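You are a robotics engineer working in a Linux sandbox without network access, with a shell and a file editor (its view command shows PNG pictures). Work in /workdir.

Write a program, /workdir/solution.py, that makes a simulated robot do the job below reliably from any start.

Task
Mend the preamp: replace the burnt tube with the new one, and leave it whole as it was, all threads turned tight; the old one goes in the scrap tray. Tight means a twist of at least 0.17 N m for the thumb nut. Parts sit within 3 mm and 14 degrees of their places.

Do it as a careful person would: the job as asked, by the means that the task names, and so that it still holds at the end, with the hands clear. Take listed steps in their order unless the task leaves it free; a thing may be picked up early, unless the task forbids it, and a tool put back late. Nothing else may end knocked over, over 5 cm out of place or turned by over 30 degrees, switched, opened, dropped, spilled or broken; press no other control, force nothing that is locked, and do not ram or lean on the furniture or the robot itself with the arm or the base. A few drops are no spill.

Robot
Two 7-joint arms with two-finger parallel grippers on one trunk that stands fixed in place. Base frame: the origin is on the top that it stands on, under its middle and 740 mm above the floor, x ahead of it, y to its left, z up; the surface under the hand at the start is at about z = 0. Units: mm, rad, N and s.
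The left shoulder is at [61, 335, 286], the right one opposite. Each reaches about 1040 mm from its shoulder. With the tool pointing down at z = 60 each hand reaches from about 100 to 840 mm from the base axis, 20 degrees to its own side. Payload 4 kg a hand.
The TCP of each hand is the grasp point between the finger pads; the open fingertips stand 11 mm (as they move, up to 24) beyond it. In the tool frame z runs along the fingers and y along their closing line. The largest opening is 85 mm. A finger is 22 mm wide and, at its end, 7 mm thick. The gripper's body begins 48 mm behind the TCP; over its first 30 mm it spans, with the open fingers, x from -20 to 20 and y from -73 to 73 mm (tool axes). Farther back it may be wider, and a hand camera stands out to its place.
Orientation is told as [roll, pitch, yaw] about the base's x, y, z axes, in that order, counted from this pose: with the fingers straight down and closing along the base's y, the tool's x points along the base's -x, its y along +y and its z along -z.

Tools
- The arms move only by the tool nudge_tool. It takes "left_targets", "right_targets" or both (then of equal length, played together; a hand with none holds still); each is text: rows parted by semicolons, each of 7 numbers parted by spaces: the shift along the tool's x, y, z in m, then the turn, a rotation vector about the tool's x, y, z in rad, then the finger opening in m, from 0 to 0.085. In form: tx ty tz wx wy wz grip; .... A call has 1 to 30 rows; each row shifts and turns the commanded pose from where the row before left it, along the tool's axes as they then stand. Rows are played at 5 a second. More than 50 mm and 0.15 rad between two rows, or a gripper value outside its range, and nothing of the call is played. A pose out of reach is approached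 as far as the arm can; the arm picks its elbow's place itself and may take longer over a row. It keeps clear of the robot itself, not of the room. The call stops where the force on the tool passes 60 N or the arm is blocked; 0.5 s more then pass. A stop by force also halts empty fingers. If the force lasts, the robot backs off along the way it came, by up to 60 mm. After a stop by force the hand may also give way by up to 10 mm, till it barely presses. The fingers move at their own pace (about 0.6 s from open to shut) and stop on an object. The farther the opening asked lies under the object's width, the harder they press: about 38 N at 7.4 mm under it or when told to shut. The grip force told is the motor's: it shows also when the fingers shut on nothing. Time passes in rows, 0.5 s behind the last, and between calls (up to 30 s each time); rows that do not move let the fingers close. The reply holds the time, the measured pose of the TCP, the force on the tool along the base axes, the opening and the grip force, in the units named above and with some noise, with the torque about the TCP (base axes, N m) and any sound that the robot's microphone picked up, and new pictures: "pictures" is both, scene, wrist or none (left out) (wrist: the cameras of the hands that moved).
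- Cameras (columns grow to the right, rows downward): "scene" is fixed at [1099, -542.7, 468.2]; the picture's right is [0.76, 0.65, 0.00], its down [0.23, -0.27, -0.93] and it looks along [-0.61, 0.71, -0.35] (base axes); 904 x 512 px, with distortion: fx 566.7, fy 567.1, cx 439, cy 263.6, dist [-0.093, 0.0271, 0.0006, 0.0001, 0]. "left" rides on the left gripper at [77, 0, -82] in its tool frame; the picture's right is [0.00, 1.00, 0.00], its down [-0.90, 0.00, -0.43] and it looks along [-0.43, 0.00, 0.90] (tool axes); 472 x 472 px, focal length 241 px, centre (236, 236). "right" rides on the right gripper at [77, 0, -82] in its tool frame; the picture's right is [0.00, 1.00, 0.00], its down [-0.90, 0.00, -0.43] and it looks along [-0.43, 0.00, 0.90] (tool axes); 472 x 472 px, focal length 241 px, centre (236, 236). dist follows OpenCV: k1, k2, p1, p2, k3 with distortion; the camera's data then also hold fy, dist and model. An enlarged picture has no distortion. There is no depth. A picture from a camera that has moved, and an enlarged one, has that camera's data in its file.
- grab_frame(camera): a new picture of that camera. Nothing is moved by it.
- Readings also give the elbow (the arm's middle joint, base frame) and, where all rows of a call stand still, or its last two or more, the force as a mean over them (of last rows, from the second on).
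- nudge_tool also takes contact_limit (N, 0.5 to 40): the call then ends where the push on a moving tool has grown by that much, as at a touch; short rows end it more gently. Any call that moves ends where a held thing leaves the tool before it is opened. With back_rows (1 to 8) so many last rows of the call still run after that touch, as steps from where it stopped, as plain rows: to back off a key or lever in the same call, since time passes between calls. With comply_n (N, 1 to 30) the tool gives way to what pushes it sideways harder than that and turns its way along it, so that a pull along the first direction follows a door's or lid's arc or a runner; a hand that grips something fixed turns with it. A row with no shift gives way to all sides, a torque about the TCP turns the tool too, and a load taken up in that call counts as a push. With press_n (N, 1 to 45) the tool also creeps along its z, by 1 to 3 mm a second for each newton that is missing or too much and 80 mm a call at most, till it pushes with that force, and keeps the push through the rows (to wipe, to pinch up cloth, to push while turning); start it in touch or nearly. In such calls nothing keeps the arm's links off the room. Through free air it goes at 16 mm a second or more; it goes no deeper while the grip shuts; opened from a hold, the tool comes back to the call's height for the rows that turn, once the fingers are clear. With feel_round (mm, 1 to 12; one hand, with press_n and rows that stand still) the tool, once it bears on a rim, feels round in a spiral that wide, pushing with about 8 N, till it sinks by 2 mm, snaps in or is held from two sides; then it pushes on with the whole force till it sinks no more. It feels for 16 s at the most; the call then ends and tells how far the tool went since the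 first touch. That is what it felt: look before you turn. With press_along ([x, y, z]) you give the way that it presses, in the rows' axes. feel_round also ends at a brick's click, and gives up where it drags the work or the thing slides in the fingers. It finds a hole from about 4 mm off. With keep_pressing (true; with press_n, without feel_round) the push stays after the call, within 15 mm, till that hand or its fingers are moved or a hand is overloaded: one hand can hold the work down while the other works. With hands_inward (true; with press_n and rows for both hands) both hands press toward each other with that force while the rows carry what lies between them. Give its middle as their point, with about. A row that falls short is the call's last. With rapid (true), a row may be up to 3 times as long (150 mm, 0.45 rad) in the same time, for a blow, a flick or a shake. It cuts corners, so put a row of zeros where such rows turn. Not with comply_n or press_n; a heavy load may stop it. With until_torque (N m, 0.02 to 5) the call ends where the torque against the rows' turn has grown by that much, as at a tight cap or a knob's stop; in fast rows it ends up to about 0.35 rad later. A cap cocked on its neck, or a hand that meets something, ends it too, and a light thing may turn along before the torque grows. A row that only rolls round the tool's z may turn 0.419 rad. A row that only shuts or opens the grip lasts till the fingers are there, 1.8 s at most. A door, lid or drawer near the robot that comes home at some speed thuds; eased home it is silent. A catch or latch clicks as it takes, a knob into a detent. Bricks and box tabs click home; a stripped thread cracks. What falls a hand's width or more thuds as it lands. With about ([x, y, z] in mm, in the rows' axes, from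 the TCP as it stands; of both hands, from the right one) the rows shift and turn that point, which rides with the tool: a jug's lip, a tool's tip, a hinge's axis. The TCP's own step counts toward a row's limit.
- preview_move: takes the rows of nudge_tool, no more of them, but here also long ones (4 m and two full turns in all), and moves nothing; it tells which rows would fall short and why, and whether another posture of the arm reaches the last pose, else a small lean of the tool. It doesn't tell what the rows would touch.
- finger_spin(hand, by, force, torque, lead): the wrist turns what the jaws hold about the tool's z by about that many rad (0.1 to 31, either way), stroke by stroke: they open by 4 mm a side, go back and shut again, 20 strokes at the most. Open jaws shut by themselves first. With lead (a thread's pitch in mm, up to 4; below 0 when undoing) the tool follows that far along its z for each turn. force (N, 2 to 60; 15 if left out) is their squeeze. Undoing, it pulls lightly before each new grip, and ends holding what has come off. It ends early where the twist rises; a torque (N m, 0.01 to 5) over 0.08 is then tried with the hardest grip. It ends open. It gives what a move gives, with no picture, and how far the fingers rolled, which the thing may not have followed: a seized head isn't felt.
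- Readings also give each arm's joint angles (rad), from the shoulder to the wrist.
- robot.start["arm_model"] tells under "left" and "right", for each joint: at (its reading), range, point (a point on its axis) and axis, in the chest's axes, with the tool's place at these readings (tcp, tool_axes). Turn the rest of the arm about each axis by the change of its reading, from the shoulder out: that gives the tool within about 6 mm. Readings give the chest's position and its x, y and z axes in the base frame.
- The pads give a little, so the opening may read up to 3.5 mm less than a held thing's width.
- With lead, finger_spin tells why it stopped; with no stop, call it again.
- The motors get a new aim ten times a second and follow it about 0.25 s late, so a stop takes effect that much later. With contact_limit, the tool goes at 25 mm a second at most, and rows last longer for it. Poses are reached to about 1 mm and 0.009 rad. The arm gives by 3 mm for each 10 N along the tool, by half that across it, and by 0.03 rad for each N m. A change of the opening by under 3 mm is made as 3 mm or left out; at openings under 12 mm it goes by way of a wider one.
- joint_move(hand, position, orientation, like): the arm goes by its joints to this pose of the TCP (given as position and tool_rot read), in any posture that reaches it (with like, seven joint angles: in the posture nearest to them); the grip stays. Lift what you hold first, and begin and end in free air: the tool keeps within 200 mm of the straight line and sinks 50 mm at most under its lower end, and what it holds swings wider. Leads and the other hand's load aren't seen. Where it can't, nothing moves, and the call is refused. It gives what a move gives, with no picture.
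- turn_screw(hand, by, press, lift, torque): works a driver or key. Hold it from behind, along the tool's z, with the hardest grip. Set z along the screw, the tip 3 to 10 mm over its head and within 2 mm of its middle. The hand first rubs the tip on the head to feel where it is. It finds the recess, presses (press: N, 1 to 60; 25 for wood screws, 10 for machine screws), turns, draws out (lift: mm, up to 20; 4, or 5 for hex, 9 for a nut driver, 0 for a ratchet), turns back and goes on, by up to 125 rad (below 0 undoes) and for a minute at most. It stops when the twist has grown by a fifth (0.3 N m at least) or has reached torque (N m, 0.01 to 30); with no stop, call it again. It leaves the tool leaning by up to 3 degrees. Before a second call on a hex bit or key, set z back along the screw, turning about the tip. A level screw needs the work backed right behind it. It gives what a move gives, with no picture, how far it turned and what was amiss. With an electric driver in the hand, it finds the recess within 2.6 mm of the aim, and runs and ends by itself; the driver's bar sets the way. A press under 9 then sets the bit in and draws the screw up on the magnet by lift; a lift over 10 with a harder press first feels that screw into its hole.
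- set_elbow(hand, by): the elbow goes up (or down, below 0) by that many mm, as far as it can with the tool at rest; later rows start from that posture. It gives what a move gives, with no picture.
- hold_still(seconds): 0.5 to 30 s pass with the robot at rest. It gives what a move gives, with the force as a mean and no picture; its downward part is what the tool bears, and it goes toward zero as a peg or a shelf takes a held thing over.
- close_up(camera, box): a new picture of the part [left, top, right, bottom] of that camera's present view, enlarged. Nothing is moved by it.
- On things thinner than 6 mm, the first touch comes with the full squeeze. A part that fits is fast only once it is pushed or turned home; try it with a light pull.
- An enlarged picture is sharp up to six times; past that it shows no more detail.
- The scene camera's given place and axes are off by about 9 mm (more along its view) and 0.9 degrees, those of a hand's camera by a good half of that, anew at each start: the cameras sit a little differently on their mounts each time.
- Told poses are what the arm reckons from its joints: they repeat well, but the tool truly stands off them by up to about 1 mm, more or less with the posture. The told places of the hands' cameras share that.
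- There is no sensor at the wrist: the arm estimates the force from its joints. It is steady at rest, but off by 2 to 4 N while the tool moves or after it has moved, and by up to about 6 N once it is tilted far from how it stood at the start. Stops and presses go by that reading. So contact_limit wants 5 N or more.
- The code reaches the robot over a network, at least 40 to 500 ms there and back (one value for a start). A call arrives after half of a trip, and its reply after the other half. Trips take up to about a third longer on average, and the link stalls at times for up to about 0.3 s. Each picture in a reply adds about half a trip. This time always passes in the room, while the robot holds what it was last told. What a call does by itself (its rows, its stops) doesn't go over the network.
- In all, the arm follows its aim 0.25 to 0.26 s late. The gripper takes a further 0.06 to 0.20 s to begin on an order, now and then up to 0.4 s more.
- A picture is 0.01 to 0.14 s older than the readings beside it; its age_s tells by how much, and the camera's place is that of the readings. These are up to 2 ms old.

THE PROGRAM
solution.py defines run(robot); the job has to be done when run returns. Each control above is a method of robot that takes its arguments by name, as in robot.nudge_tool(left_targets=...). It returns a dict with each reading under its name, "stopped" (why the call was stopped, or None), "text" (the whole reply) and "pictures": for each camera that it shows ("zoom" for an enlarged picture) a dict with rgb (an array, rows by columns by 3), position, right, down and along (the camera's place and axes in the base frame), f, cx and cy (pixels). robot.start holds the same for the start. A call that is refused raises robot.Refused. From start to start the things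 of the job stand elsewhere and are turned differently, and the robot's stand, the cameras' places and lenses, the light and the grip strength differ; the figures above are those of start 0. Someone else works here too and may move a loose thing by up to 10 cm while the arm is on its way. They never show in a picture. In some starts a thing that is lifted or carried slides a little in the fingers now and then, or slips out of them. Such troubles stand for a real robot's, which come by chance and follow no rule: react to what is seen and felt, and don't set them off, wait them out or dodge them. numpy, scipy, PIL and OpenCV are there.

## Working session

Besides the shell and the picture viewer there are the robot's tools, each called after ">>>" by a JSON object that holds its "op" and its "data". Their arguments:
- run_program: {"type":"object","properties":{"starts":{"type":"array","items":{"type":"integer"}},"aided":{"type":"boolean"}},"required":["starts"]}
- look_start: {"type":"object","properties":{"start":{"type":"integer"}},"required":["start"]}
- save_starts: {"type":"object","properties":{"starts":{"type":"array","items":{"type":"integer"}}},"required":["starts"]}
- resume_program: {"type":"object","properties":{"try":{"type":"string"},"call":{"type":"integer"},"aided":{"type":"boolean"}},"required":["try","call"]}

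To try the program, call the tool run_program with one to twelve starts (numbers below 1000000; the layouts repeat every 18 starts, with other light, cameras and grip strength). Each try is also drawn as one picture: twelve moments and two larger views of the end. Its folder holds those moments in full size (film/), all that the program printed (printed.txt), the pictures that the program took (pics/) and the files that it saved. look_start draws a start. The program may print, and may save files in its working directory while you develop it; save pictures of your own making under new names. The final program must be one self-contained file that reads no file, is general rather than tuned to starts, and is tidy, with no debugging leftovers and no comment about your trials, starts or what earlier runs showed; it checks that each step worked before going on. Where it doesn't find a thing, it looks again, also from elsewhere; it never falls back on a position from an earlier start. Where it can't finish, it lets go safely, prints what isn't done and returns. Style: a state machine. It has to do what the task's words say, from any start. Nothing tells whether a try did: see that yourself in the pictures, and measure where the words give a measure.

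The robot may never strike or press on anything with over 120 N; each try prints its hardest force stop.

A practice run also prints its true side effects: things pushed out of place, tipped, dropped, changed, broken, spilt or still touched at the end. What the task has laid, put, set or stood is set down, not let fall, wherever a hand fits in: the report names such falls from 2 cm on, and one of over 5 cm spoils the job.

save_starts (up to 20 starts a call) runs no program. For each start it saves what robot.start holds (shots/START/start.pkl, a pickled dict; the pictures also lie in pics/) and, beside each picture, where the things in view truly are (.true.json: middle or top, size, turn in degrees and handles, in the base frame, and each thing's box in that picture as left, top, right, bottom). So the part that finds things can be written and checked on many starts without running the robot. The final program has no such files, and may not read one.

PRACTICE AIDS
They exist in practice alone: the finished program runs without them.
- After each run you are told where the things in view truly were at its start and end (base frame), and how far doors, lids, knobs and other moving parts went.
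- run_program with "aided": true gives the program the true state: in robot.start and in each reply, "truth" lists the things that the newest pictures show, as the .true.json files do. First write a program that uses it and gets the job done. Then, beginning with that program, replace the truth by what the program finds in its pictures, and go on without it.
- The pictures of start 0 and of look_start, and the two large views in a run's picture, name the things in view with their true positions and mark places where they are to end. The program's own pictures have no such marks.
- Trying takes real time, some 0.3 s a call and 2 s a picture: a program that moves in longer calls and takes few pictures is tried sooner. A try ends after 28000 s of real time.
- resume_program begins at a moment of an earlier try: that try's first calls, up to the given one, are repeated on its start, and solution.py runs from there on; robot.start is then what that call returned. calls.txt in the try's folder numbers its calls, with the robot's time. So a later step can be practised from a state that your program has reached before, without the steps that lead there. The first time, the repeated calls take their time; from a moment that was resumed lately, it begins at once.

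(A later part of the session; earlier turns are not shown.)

View /tmp/sc0.png

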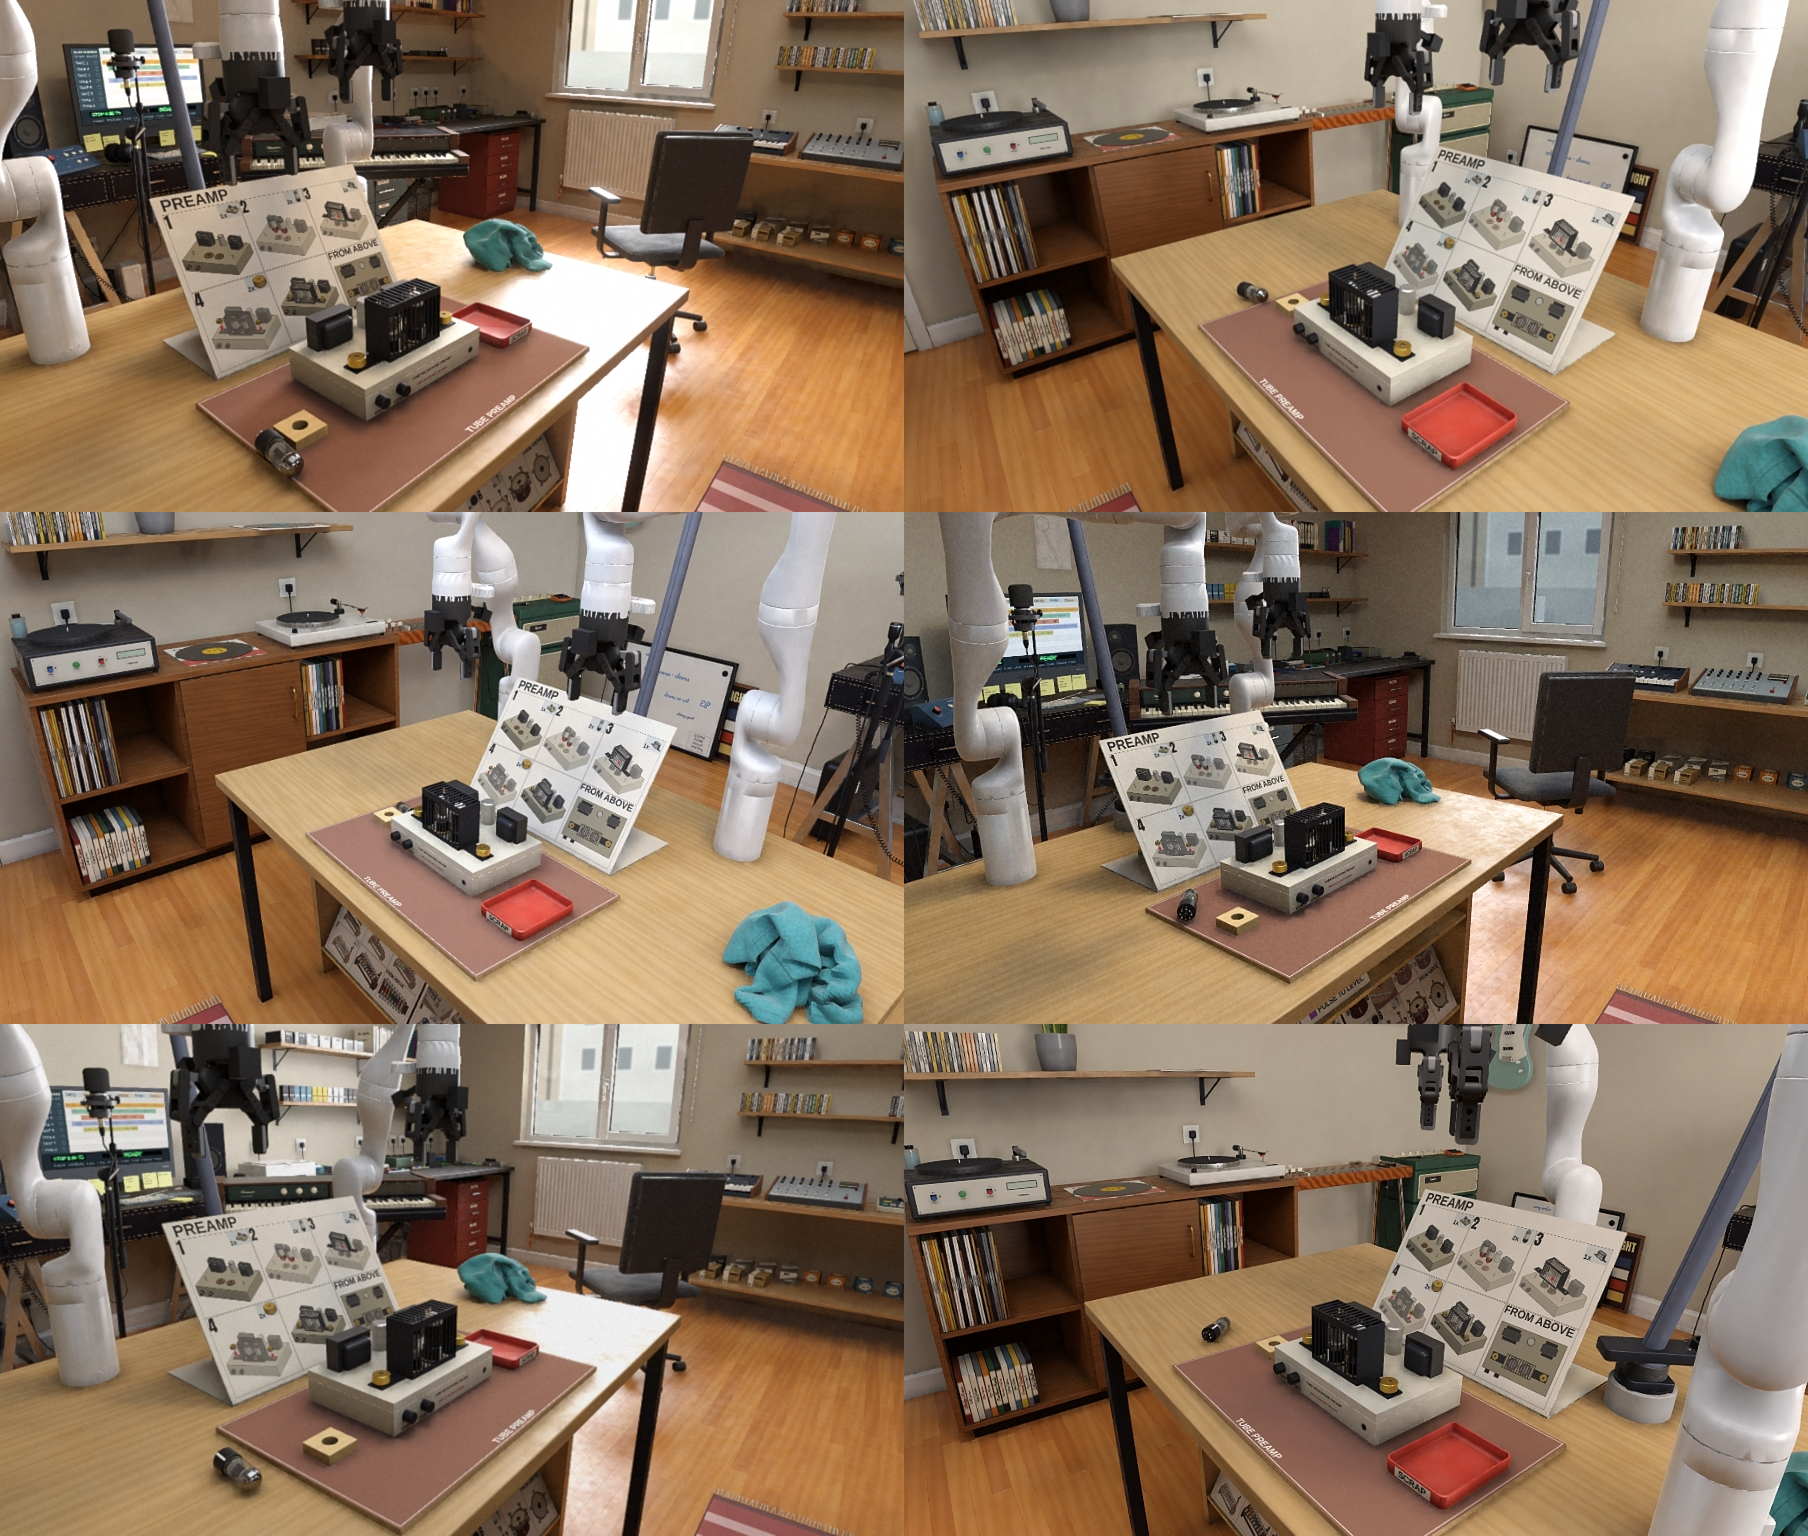

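View /tmp/sc1.png

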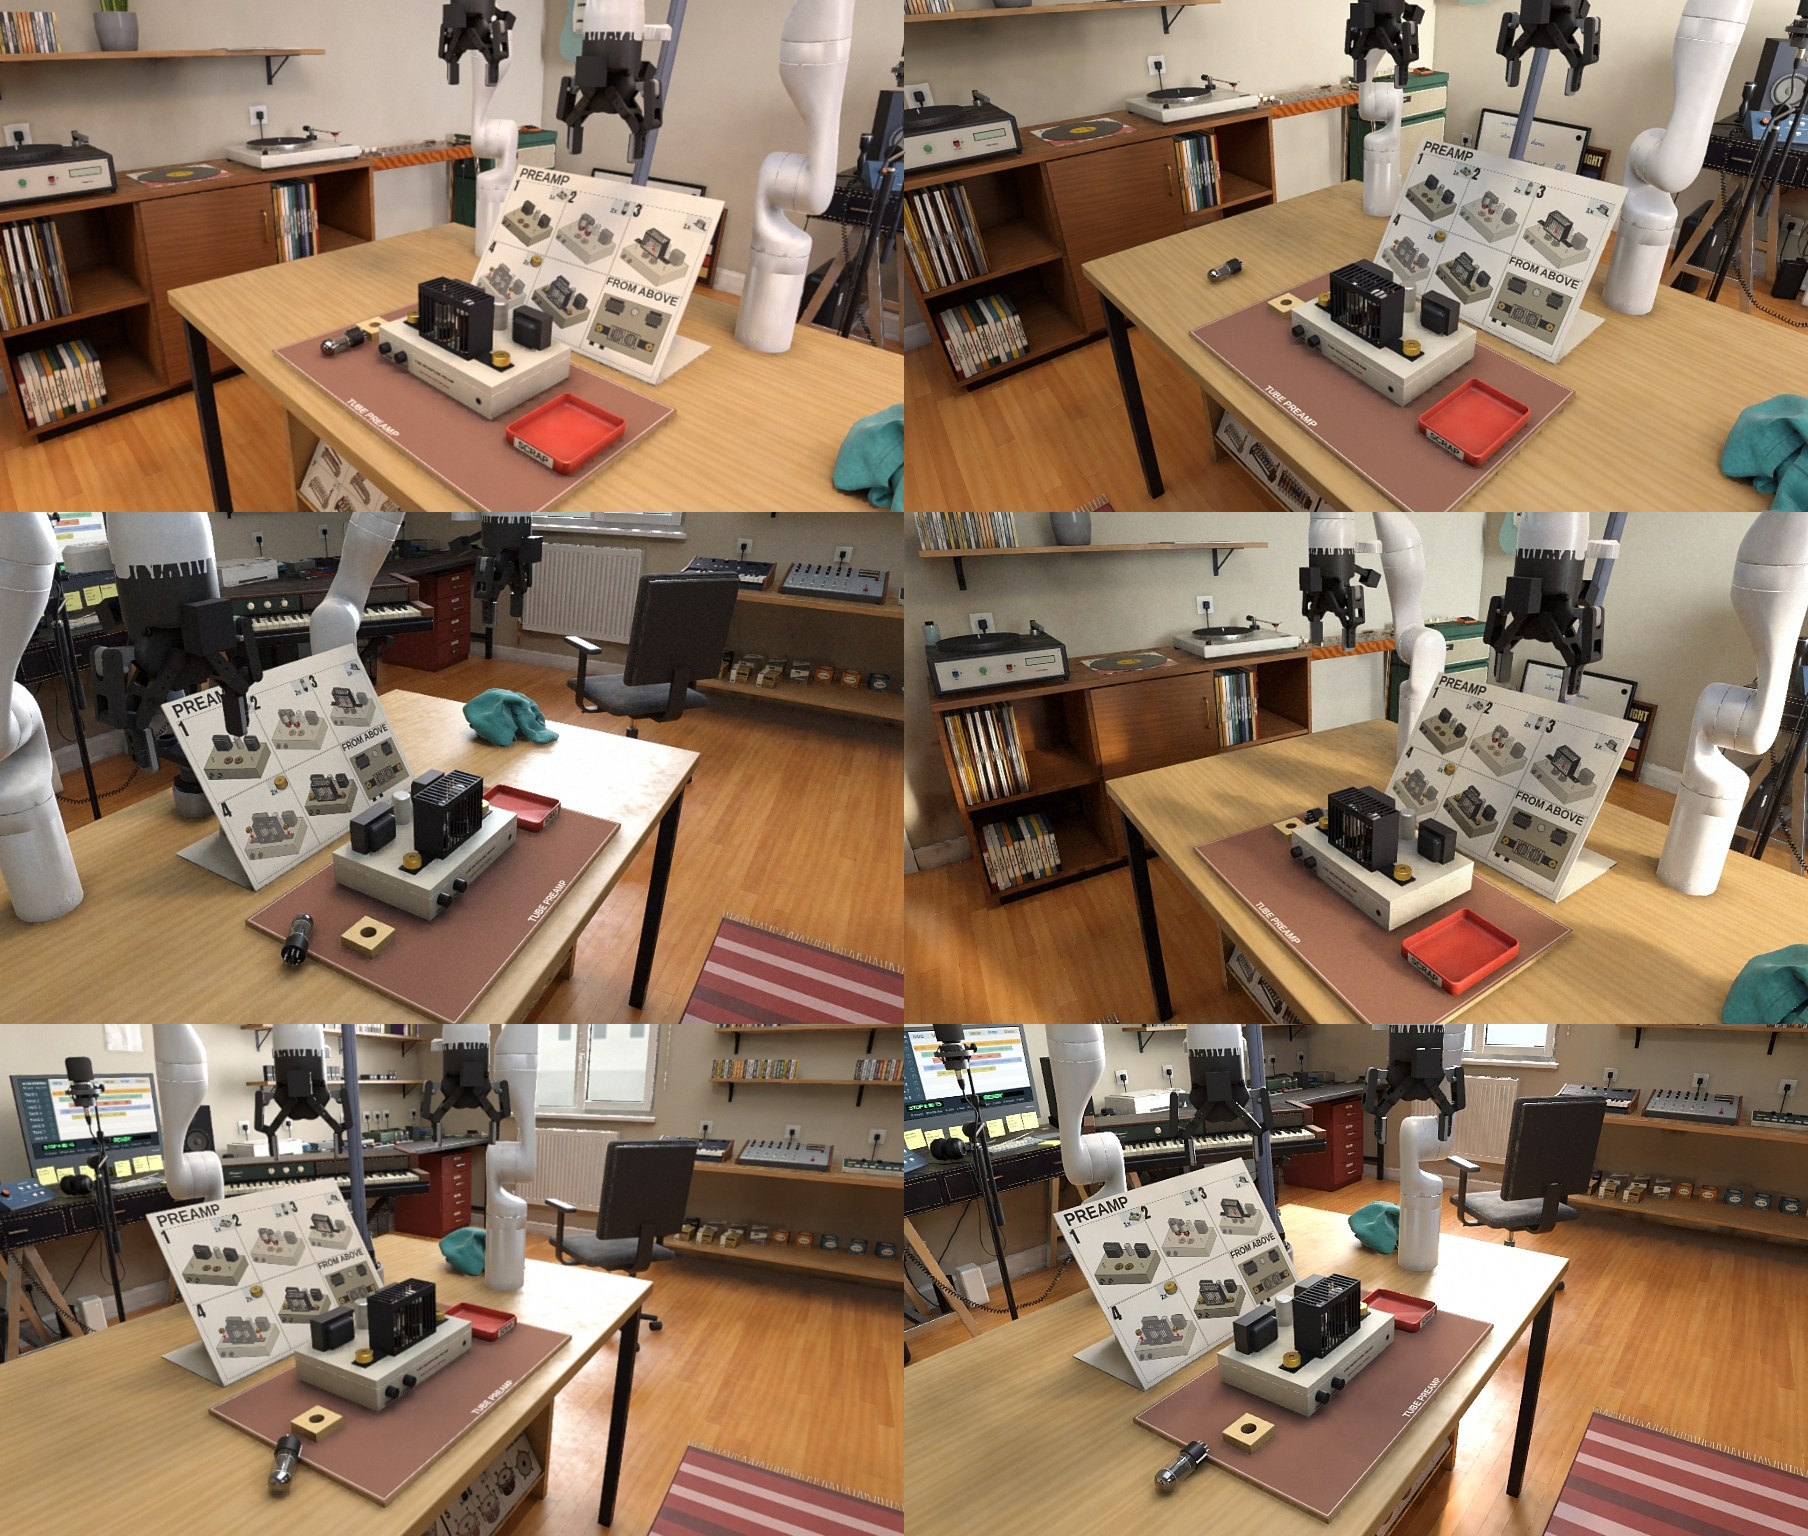

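View /tmp/sc2.png

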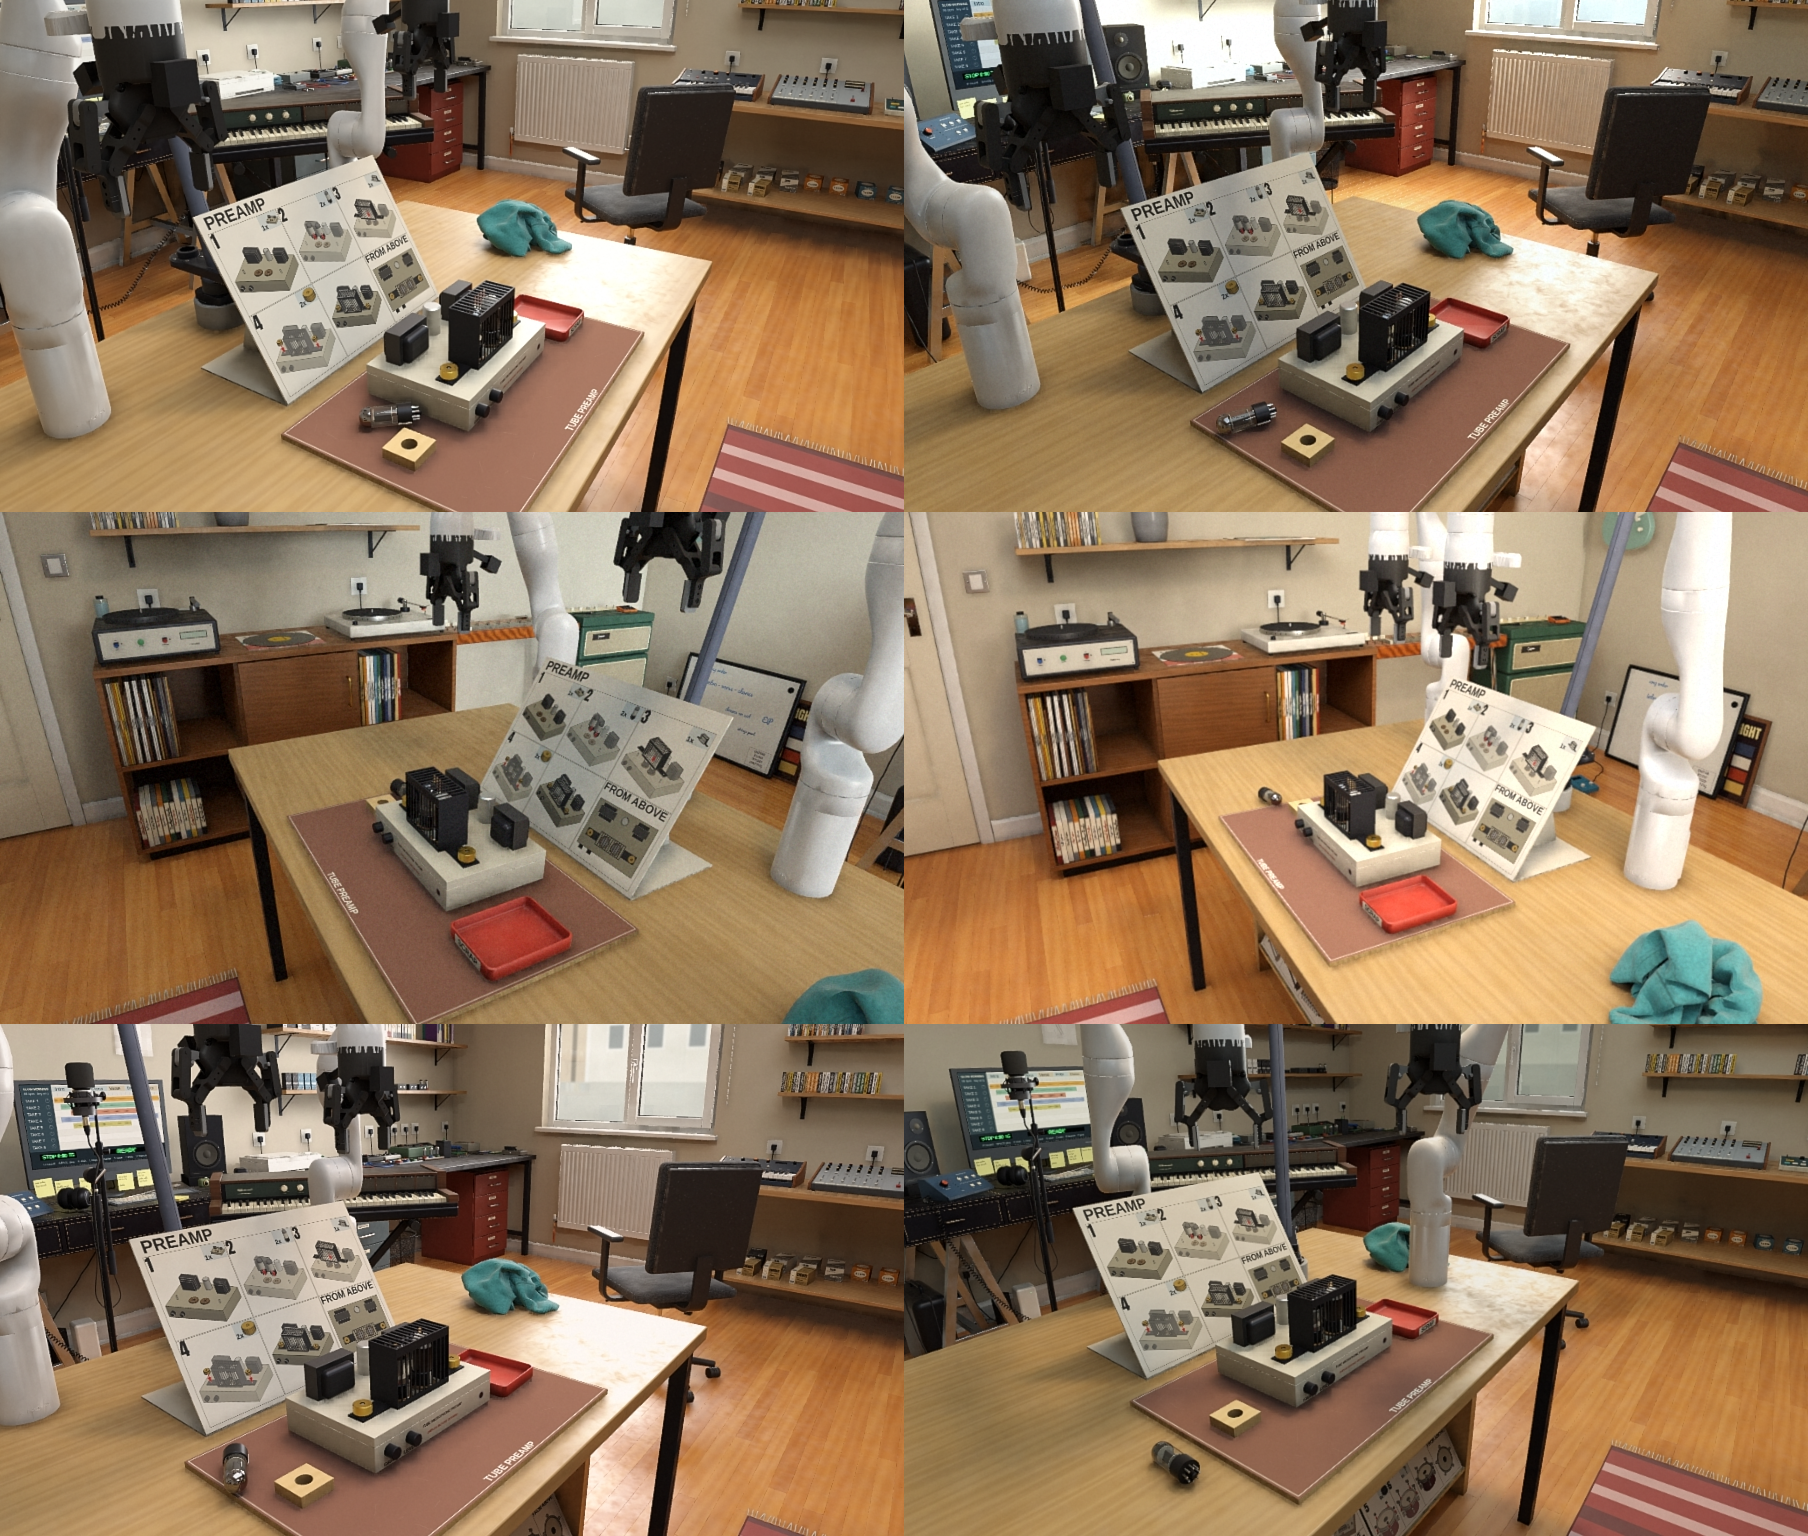

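View /tmp/right0.png

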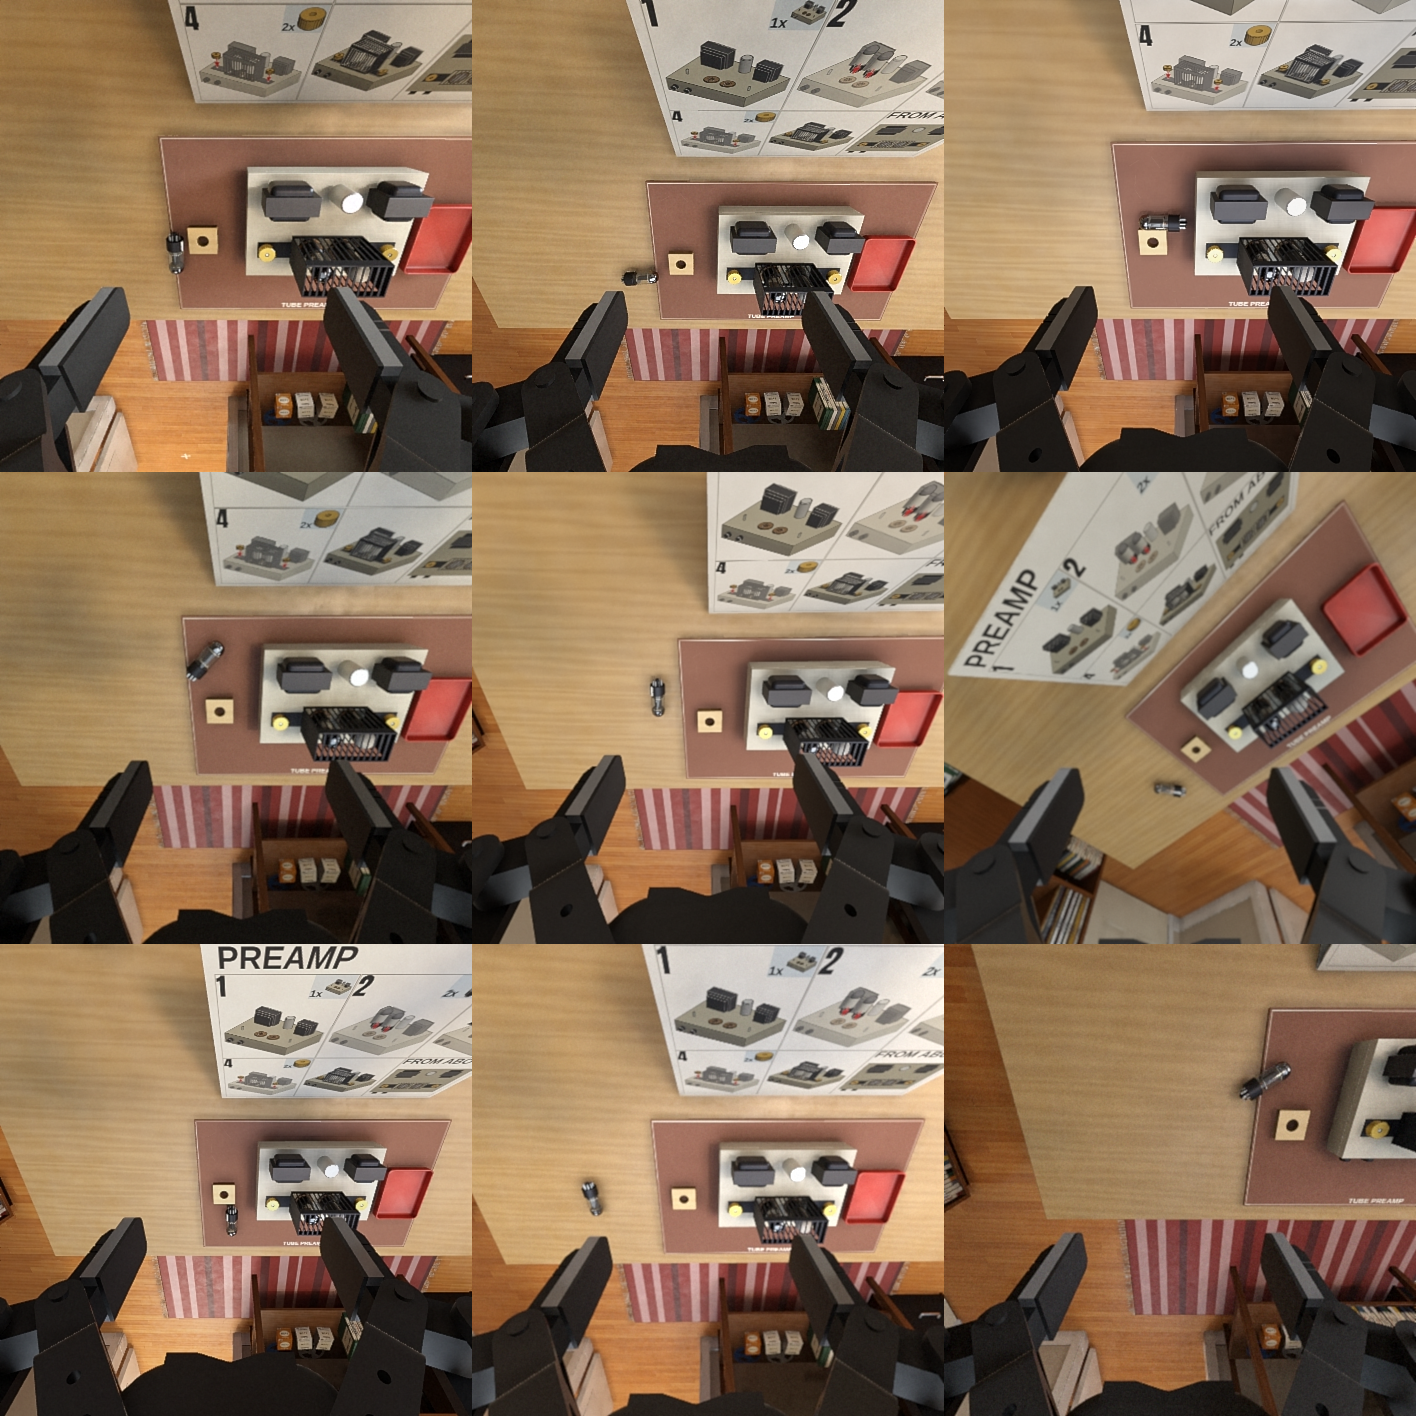

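```bash
mkdir -p /workdir/dev; cd /workdir/dev; cat > base.py <<'EOF'
import math, json, pickle, os, time
import numpy as np, cv2
from scipy.spatial.transform import Rotation as Rot
np.set_printoptions(precision=2, suppress=True, linewidth=160)
DOWN = np.diag([-1.0, 1.0, -1.0])
def rz(a): return Rot.from_rotvec([0,0,a]).as_matrix()
def ry(a): return Rot.from_rotvec([0,a,0]).as_matrix()
def rx(a): return Rot.from_rotvec([a,0,0]).as_matrix()
def tool_R(rot): return Rot.from_euler('xyz', rot).as_matrix() @ DOWN
def down(yaw): return rz(yaw) @ DOWN
class Dev:
    def __init__(s, robot):
        s.r = robot; s.last = robot.start; s.n = 0
        s.cmd = {h: s.pose(h) for h in ('left','right')}
        s.grip = {h: min(85.0, s.last[h+'_opening']) for h in ('left','right')}
    def pose(s, h):
        return np.array(s.last[h+'_position'], float), tool_R(s.last[h+'_tool_rot'])
    def call(s, name, **k):
        s.last = getattr(s.r, name)(**k); return s.last
    def show(s, h, tag=''):
        l = s.last
        print(tag, 't', l['time_s'], h, l[h+'_position'], l[h+'_tool_rot'], 'F', l[h+'_force'], 'M', l[h+'_moment'], 'o', l[h+'_opening'], l[h+'_grip_force'], 'j', l[h+'_joint angles'], 'stop', l['stopped'], {k:v for k,v in l.items() if not k.startswith(('left','right','chest')) and k not in ('text','pictures','time_s','stopped','truth','arm_model')})
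    def rows(s, h, p, R, grip, step=40, astep=0.14):
        p0, R0 = s.cmd[h]
        w = Rot.from_matrix(R0.T @ R).as_rotvec()
        n = max(1, math.ceil(np.linalg.norm(p-p0)/step), math.ceil(np.linalg.norm(w)/astep))
        out = []
        for i in range(n):
            Ri = R0 @ Rot.from_rotvec(w*i/n).as_matrix()
            t = Ri.T @ (p-p0)/n/1000
            out.append(' '.join('%.6f'%v for v in [*t, *(w/n), grip/1000]))
        return out
    def move(s, h, p, R=None, grip=None, step=40, astep=0.14, still=0, **k):
        p = np.array(p, float); R = s.cmd[h][1] if R is None else R
        grip = s.grip[h] if grip is None else grip
        rows = s.rows(h, p, R, grip, step, astep) + ['0 0 0 0 0 0 %.5f'%(grip/1000)]*still
        s.grip[h] = grip
        for i in range(0, len(rows), 30):
            s.call('nudge_tool', **{h+'_targets': '; '.join(rows[i:i+30])}, **k)
            if s.last['stopped']:
                s.cmd[h] = s.pose(h); return s.last
        s.cmd[h] = (p, R)
        return s.last
    def sync(s, h): s.cmd[h] = s.pose(h)
    def snap(s, cam, name, box=None):
        r = s.r.close_up(camera=cam, box=[int(b) for b in box]) if box is not None else s.r.grab_frame(camera=cam)
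        pic = r['pictures']['zoom' if box is not None else cam]
        d = dict(pic); d['reply'] = {k:v for k,v in r.items() if k!='pictures'}; d['last'] = {k:v for k,v in s.last.items() if k!='pictures'}
        pickle.dump(d, open(name+'.pkl','wb'))
        cv2.imwrite(name+'.png', pic['rgb'][:,:,::-1])
        return pic
    def cam(s, h):
        p, R = s.pose(h)
        return dict(position=p+R@[77,0,-82], right=R@[0,1,0], down=R@[-0.9026,0,-0.4305], along=R@[-0.4305,0,0.9026], f=241.4, cx=236, cy=236)
    def zoom(s, h, name, P, radius):
        c = s.cam(h) if h!='scene' else s.r.start['pictures']['scene']
        d = np.array(P,float)-c['position']; z = d@c['along']
        u, v = c['cx']+c['f']*(d@c['right'])/z, c['cy']+c['f']*(d@c['down'])/z
        r = c['f']*radius/z
        W,H = (472,472) if h!='scene' else (904,512)
        return s.snap(h, name, [max(0,u-r), max(0,v-r), min(W,u+r), min(H,v+r)])
def thing(reply, name):
    return [t for t in reply['truth'] if t['name']==name]
EOF
cat > e1.py <<'EOF'
def run(robot):
    d = Dev(robot)
    print(os.getcwd(), os.listdir('.'), os.path.exists('/workdir/dev'))
    print(robot.start['truth'])
    print([m for m in dir(robot) if not m.startswith('_')])
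    d.snap('scene','leaf',[145,160,400,385])
    d.snap('scene','sc_tube',[245,400,335,485])
    d.snap('scene','sc_amp',[285,275,485,425])
    h='right'
    d.move('left',[400,330,400]); d.show('left')
    d.move(h,[600,-240,130],down(0)); d.show(h)
    d.snap(h,'a'); d.zoom(h,'a_tube',[584,-240,24],60)
    d.zoom(h,'a_block',[560,-190,24],40)
    print(d.last['text'])
    d.move(h,[545,-240,70],down(0)); d.show(h)
    d.snap(h,'b'); d.zoom(h,'b_tube',[584,-240,24],60)
    d.move(h,[545,-240,220],down(0)); d.show(h)
    d.move(h,[600,10,220],down(0)); d.show(h)
    d.snap(h,'c'); d.zoom(h,'c_cage',[555,10,120],70); d.zoom(h,'c_nut',[555,-84,73],30)
    d.move(h,[600,-84,200],down(0)); d.show(h)
    d.snap(h,'d'); d.zoom(h,'d_nut',[555,-84,73],30)
EOF
cat base.py e1.py > ../solution.py
```

```text
(no output)
```

>>> {"op": "run_program", "data": {"starts": [0], "aided": true}}

```text
start 0: the program ran to its end; ended at 12 s after 19 calls; force stops 0; side effects: none; picture: runs/002_start0/film.png
truly, at the start (base frame, mm): tube cage middle [555.0, 10.0, 106.0], turned 90.0 degrees; tube middle [555.0, -15.0, 96.0], turned 90.0 degrees; tube middle [584.0, -240.0, 24.0], turned -90.0 degrees; thumb nut middle [555.0, -84.0, 73.0], turned 90.0 degrees; thumb nut middle [555.0, 104.0, 73.0], turned 90.0 degrees; burnt tube middle [555.0, 35.0, 96.0], turned 90.0 degrees; scrap tray top [560.0, 225.0, 13.0], turned 90.0 degrees; tube preamp middle [527.0, 10.0, 61.0], turned 90.0 degrees; preamp leaflet middle [250.0, 20.0, 133.0], turned 90.0 degrees; brown work board middle [560.0, 20.0, 13.0], turned 90.0 degrees
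truly, at the end (base frame, mm): tube cage middle [555.0, 10.0, 106.0], turned 90.0 degrees; tube middle [555.0, -15.0, 96.0], turned 90.0 degrees; tube middle [584.0, -240.0, 24.0], turned -90.0 degrees; thumb nut middle [555.0, -84.0, 73.0], turned 90.0 degrees; thumb nut middle [555.0, 104.0, 73.0], turned 90.0 degrees; burnt tube middle [555.0, 35.0, 96.0], turned 90.0 degrees; scrap tray top [560.0, 225.0, 13.0], turned 90.0 degrees; tube preamp middle [527.0, 10.0, 61.0], turned 90.0 degrees; brown work board middle [560.0, 20.0, 13.0], turned 90.0 degrees; scrap tray middle [560.0, 225.0, 20.0], turned 90.0 degrees; preamp leaflet middle [250.0, 20.0, 133.0], turned 90.0 degrees; teal band shirt middle [351.0, 581.0, 35.0], its own corners (two of the hem, then the upper outer ends) [[291.0, 557.0, 1.0], [342.0, 604.0, 1.0], [457.0, 570.0, 1.0], [376.0, 542.0, 1.0]], the middle of its top edge [367.0, 560.0, 77.0], 17% lying open
'yaw': 90.0, 'tilt': 0, 'foot_top_z': [66.0, 81.0]}, {'name': 'burnt tube', 'centre': [555.0, 35.0, 96.0], 'size': [31.0, 31.0, 83.0], 'yaw': 90.0, 'tilt': 0, 'foot_top_z': [54.0, 138.0]}, {'name': 'scrap tray', 'top': [560.0, 225.0, 13.0], 'size': [92.0, 122.0], 'yaw': 90.0}, {'name': 'tube preamp', 'centre': [527.0, 10.0, 61.0], 'size': [250.0, 184.0, 104.0], 'yaw': 90.0, 'tilt': 0, 'foot_top_z': [9.0, 113.0]}, {'name': 'preamp leaflet', 'centre': [250.0, 20.0, 133.0], 'size': [420.0, 193.0, 265.0], 'yaw': 90.0, 'tilt': 0, 'foot_top_z': [0.0, 265.0]}, {'name': 'brown work board', 'centre': [560.0, 20.0, 13.0], 'size': [540.0, 340.0, 25.0], 'yaw': 90.0, 'tilt': 0, 'foot_top_z': [0.0, 25.0]}]
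['Refused', 'start']
 t 2.9 left [400.0, 330.2, 399.4] [-0.002, 0.0, 0.0] F [-0.4, -1.2, 1.2] M [0.39, -0.19, 0.01] o 85.3 0.0 j [-0.714, 0.112, -0.801, 1.48, 0.079, 1.585, 3.06] stop None {}
 t 5.0 right [600.8, -240.5, 129.3] [0.0, 0.002, 0.0] F [-5.7, -1.2, 2.0] M [0.22, -0.85, -0.07] o 85.3 0.1 j [-0.143, 0.805, -0.569, 1.372, 0.45, 1.096, 2.649] stop None {}
time_s: 5.0
left_position: [399.9, 330.0, 399.4]
left_tool_rot: [0.0, 0.0, 0.0]
left_force: [-0.4, -1.3, 1.3]
left_moment: [0.4, -0.19, 0.01]
left_opening: 85.3
left_grip_force: 0.1
left_joint angles: [-0.712, 0.112, -0.799, 1.48, 0.079, 1.583, 3.06]
left_elbow: [87.0, 362.9, 705.0]
right_position: [600.8, -240.5, 129.3]
right_tool_rot: [0.0, 0.002, 0.0]
right_force: [-5.7, -1.2, 2.0]
right_moment: [0.22, -0.85, -0.07]
right_opening: 85.3
right_grip_force: 0.1
right_joint angles: [-0.143, 0.805, -0.569, 1.372, 0.45, 1.096, 2.649]
right_elbow: [356.9, -379.0, 580.0]
right joints allow a turn about the tool's z of: [6.283, -0.698]
chest position: [-0.1, -0.1, 285.8]
chest axes: [[1.0, 0.0, 0.0], [0.0, 1.0, 0.0], [0.0, 0.0, 1.0]]
 t 6.5 right [544.7, -240.2, 70.0] [0.0, -0.002, 0.0] F [-3.1, 0.0, 1.7] M [0.0, -0.48, -0.09] o 85.3 0.1 j [-0.147, 0.787, -0.536, 1.649, 0.506, 0.846, 2.539] stop None {}
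 t 8.1 right [544.9, -240.2, 220.1] [0.002, -0.002, 0.0] F [-2.1, 0.4, 1.9] M [-0.01, -0.33, -0.29] o 85.3 0.0 j [-0.211, 0.597, -0.656, 1.456, 0.374, 1.215, 2.651] stop None {}
 t 10.1 right [600.3, 10.2, 219.3] [-0.003, 0.002, 0.0] F [-2.3, -0.2, 2.2] M [0.26, -0.33, -0.24] o 85.3 0.0 j [0.384, 0.946, -0.572, 0.74, 0.456, 1.546, 2.382] stop None {}
 t 11.7 right [599.5, -84.1, 199.3] [0.002, 0.0, 0.0] F [-3.6, 1.2, 1.1] M [0.07, -0.57, -0.05] o 85.3 0.0 j [0.164, 0.834, -0.6, 1.061, 0.44, 1.361, 2.45] stop None {}
```

```bash
cd /workdir/runs/002_start0; ls . pics film; head -c 600 printed.txt; cat calls.txt | cut -c1-200; python3 -c "
import pickle,glob
for f in sorted(glob.glob('*.pkl')):
    d=pickle.load(open(f,'rb')); print(f,d['rgb'].shape,d['f'],d['cx'],d['cy'],d['position'],d['along'],d.get('age_s'), list(d['reply'].keys())[:6])
print(d['reply']['text'])
"
```

```text
.:
a.pkl
a.png
a_block.pkl
a_block.png
a_tube.pkl
a_tube.png
b.pkl
b.png
b_tube.pkl
b_tube.png
c.pkl
c.png
c_cage.pkl
c_cage.png
c_nut.pkl
c_nut.png
calls.txt
d.pkl
d.png
d_nut.pkl
d_nut.png
film
film.png
leaf.pkl
leaf.png
pics
printed.txt
sc_amp.pkl
sc_amp.png
sc_tube.pkl
sc_tube.png
solution.py

film:
00_0s.png
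01_0s.png
02_5s.png
03_5s.png
04_5s.png
05_5s.png
06_10s.png
07_10s.png
08_10s.png
09_10s.png
10_12s.png
11_12s.png

pics:
000_left.json
000_left.png
000_right.json
000_right.png
000_scene.json
000_scene.png
001_zoom.json
001_zoom.png
002_zoom.json
002_zoom.png
003_zoom.json
003_zoom.png
007_right.json
007_right.png
008_zoom.json
008_zoom.png
009_zoom.json
009_zoom.png
011_right.json
011_right.png
012_zoom.json
012_zoom.png
016_right.json
016_right.png
017_zoom.json
017_zoom.png
018_zoom.json
018_zoom.png
020_right.json
020_right.png
021_zoom.json
021_zoom.png
/workdir/runs/002_start0 ['.link', 'solution.py', 'printed.txt', 'pics'] True
[{'name': 'tube cage', 'centre': [555.0, 10.0, 106.0], 'size': [216.0, 50.0, 86.0], 'yaw': 90.0, 'tilt': 0, 'foot_top_z': [63.0, 149.0]}, {'name': 'tube', 'centre': [555.0, -15.0, 96.0], 'size': [31.0, 31.0, 83.0], 'yaw': 90.0, 'tilt': 0, 'foot_top_z': [54.0, 138.0]}, {'name': 'tube', 'centre': [584.0, -240.0, 24.0], 'size': [31.0, 31.0, 83.0], 'yaw': -90.0, 'tilt': 92, 'foot_top_z': [2.0, 47.0]}, {'name': 'thumb nut', 'centre': [555.0, -84.0, 73.0], 'size': [25.0, 25.0, 15.0], 'yaw': 90.0, 'tilt': 0, 'foot_top_z': [1 0.1 s close_up
2 0.2 s close_up
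3 0.3 s close_up
4 2.9 s nudge_tool
5 5.0 s nudge_tool
6 5.1 s grab_frame
7 5.2 s close_up
8 5.3 s close_up
9 6.5 s nudge_tool
10 6.6 s grab_frame
11 6.7 s close_up
12 8.1 s nudge_tool
13 10.1 s nudge_tool
14 10.2 s grab_frame
15 10.3 s close_up
16 10.4 s close_up
17 11.7 s nudge_tool
18 11.7 s grab_frame
19 11.8 s close_up
a.pkl (472, 472, 3) 241.4 236.0 236.0 [ 524.1 -240.5  211.3] [ 0.4299 -0.     -0.9028] 0.123 ['stopped', 'text', 'taken', 'truth']
a_block.pkl (472, 472, 3) 1085.0 -58.4 519.2 [ 523.9 -240.3  211.4] [ 4.306e-01 -3.000e-04 -9.025e-01] 0.121 ['stopped', 'text', '4.49 times; it has an f, cx and cy of its own', 'truth']
a_tube.pkl (472, 472, 3) 769.7 236.0 341.2 [ 524.  -240.4  211.4] [ 4.304e-01 -3.000e-04 -9.026e-01] 0.12 ['stopped', 'text', '3.19 times; it has an f, cx and cy of its own', 'truth']
b.pkl (472, 472, 3) 241.4 236.0 236.0 [ 467.9 -240.   151.6] [ 0.4318 -0.0012 -0.9019] 0.127 ['stopped', 'text', 'taken', 'truth']
b_tube.pkl (472, 472, 3) 651.0 237.3 41.8 [ 468.  -240.   151.7] [ 4.313e-01 -8.000e-04 -9.022e-01] 0.124 ['stopped', 'text', '2.70 times; it has an f, cx and cy of its own', 'truth']
c.pkl (472, 472, 3) 241.4 236.0 236.0 [523.6  10.7 300.9] [ 0.4285 -0.0032 -0.9036] 0.119 ['stopped', 'text', 'taken', 'truth']
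c_cage.pkl (472, 472, 3) 596.4 237.2 402.8 [523.4  10.6 300.9] [ 0.4298 -0.0018 -0.9029] 0.129 ['stopped', 'text', '2.47 times; it has an f, cx and cy of its own', 'truth']
c_nut.pkl (472, 472, 3) 1726.1 972.6 786.7 [523.1  10.4 301.3] [ 4.309e-01 -9.000e-04 -9.025e-01] 0.13 ['stopped', 'text', '7.15 times; it has an f, cx and cy of its own', 'truth']
d.pkl (472, 472, 3) 241.4 236.0 236.0 [523.  -84.3 280.9] [ 4.307e-01  5.000e-04 -9.025e-01] 0.136 ['stopped', 'text', 'taken', 'truth']
d_nut.pkl (472, 472, 3) 1582.2 242.6 711.3 [523.5 -84.5 281.5] [ 4.317e-01  4.000e-04 -9.020e-01] 0.137 ['stopped', 'text', '6.55 times; it has an f, cx and cy of its own', 'truth']
leaf.pkl (513, 904, 3) 1257.0 830.6 236.3 [1099.  -542.7  468.2] [-0.6088  0.7095 -0.355 ] 0.112 ['stopped', 'text', '2.22 times; it has an f, cx and cy of its own', 'truth']
sc_amp.pkl (513, 904, 3) 1911.5 637.0 -38.6 [1099.  -542.7  468.2] [-0.6088  0.7095 -0.355 ] 0.139 ['stopped', 'text', '3.37 times; it has an f, cx and cy of its own', 'truth']
sc_tube.pkl (513, 904, 3) 3262.0 1325.8 -791.2 [1099.  -542.7  468.2] [-0.6088  0.7095 -0.355 ] 0.109 ['stopped', 'text', '5.76 times; it has an f, cx and cy of its own', 'truth']
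5.76 times; it has an f, cx and cy of its own
```

```bash
cd /workdir/dev; cat > sheet.py <<'EOF'
import sys
from PIL import Image, ImageDraw
out, cols = sys.argv[1], int(sys.argv[2]); fs = sys.argv[3:]
import os
sc = float(os.environ.get('SC', 1))
ims = [Image.open(f).convert('RGB') for f in fs]
ims = [i.resize((int(i.width*sc), int(i.height*sc)), Image.LANCZOS) for i in ims]
w = max(i.width for i in ims); h = max(i.height for i in ims)
W = Image.new('RGB', (w*cols, h*((len(ims)+cols-1)//cols)))
for k,(i,f) in enumerate(zip(ims,fs)):
    W.paste(i, (w*(k%cols), h*(k//cols)))
    ImageDraw.Draw(W).text((w*(k%cols)+3, h*(k//cols)+3), '/'.join(f.split('/')[-2:])[-34:], fill=(0,255,0))
W.save(out)
EOF
cd ../runs/002_start0; python3 ../../dev/sheet.py /tmp/s1.png 3 a.png a_tube.png a_block.png b.png b_tube.png c.png c_cage.png c_nut.png d_nut.png;  python3 ../../dev/sheet.py /tmp/s2.png 2 leaf.png sc_amp.png sc_tube.png
```

```text
(no output)
```

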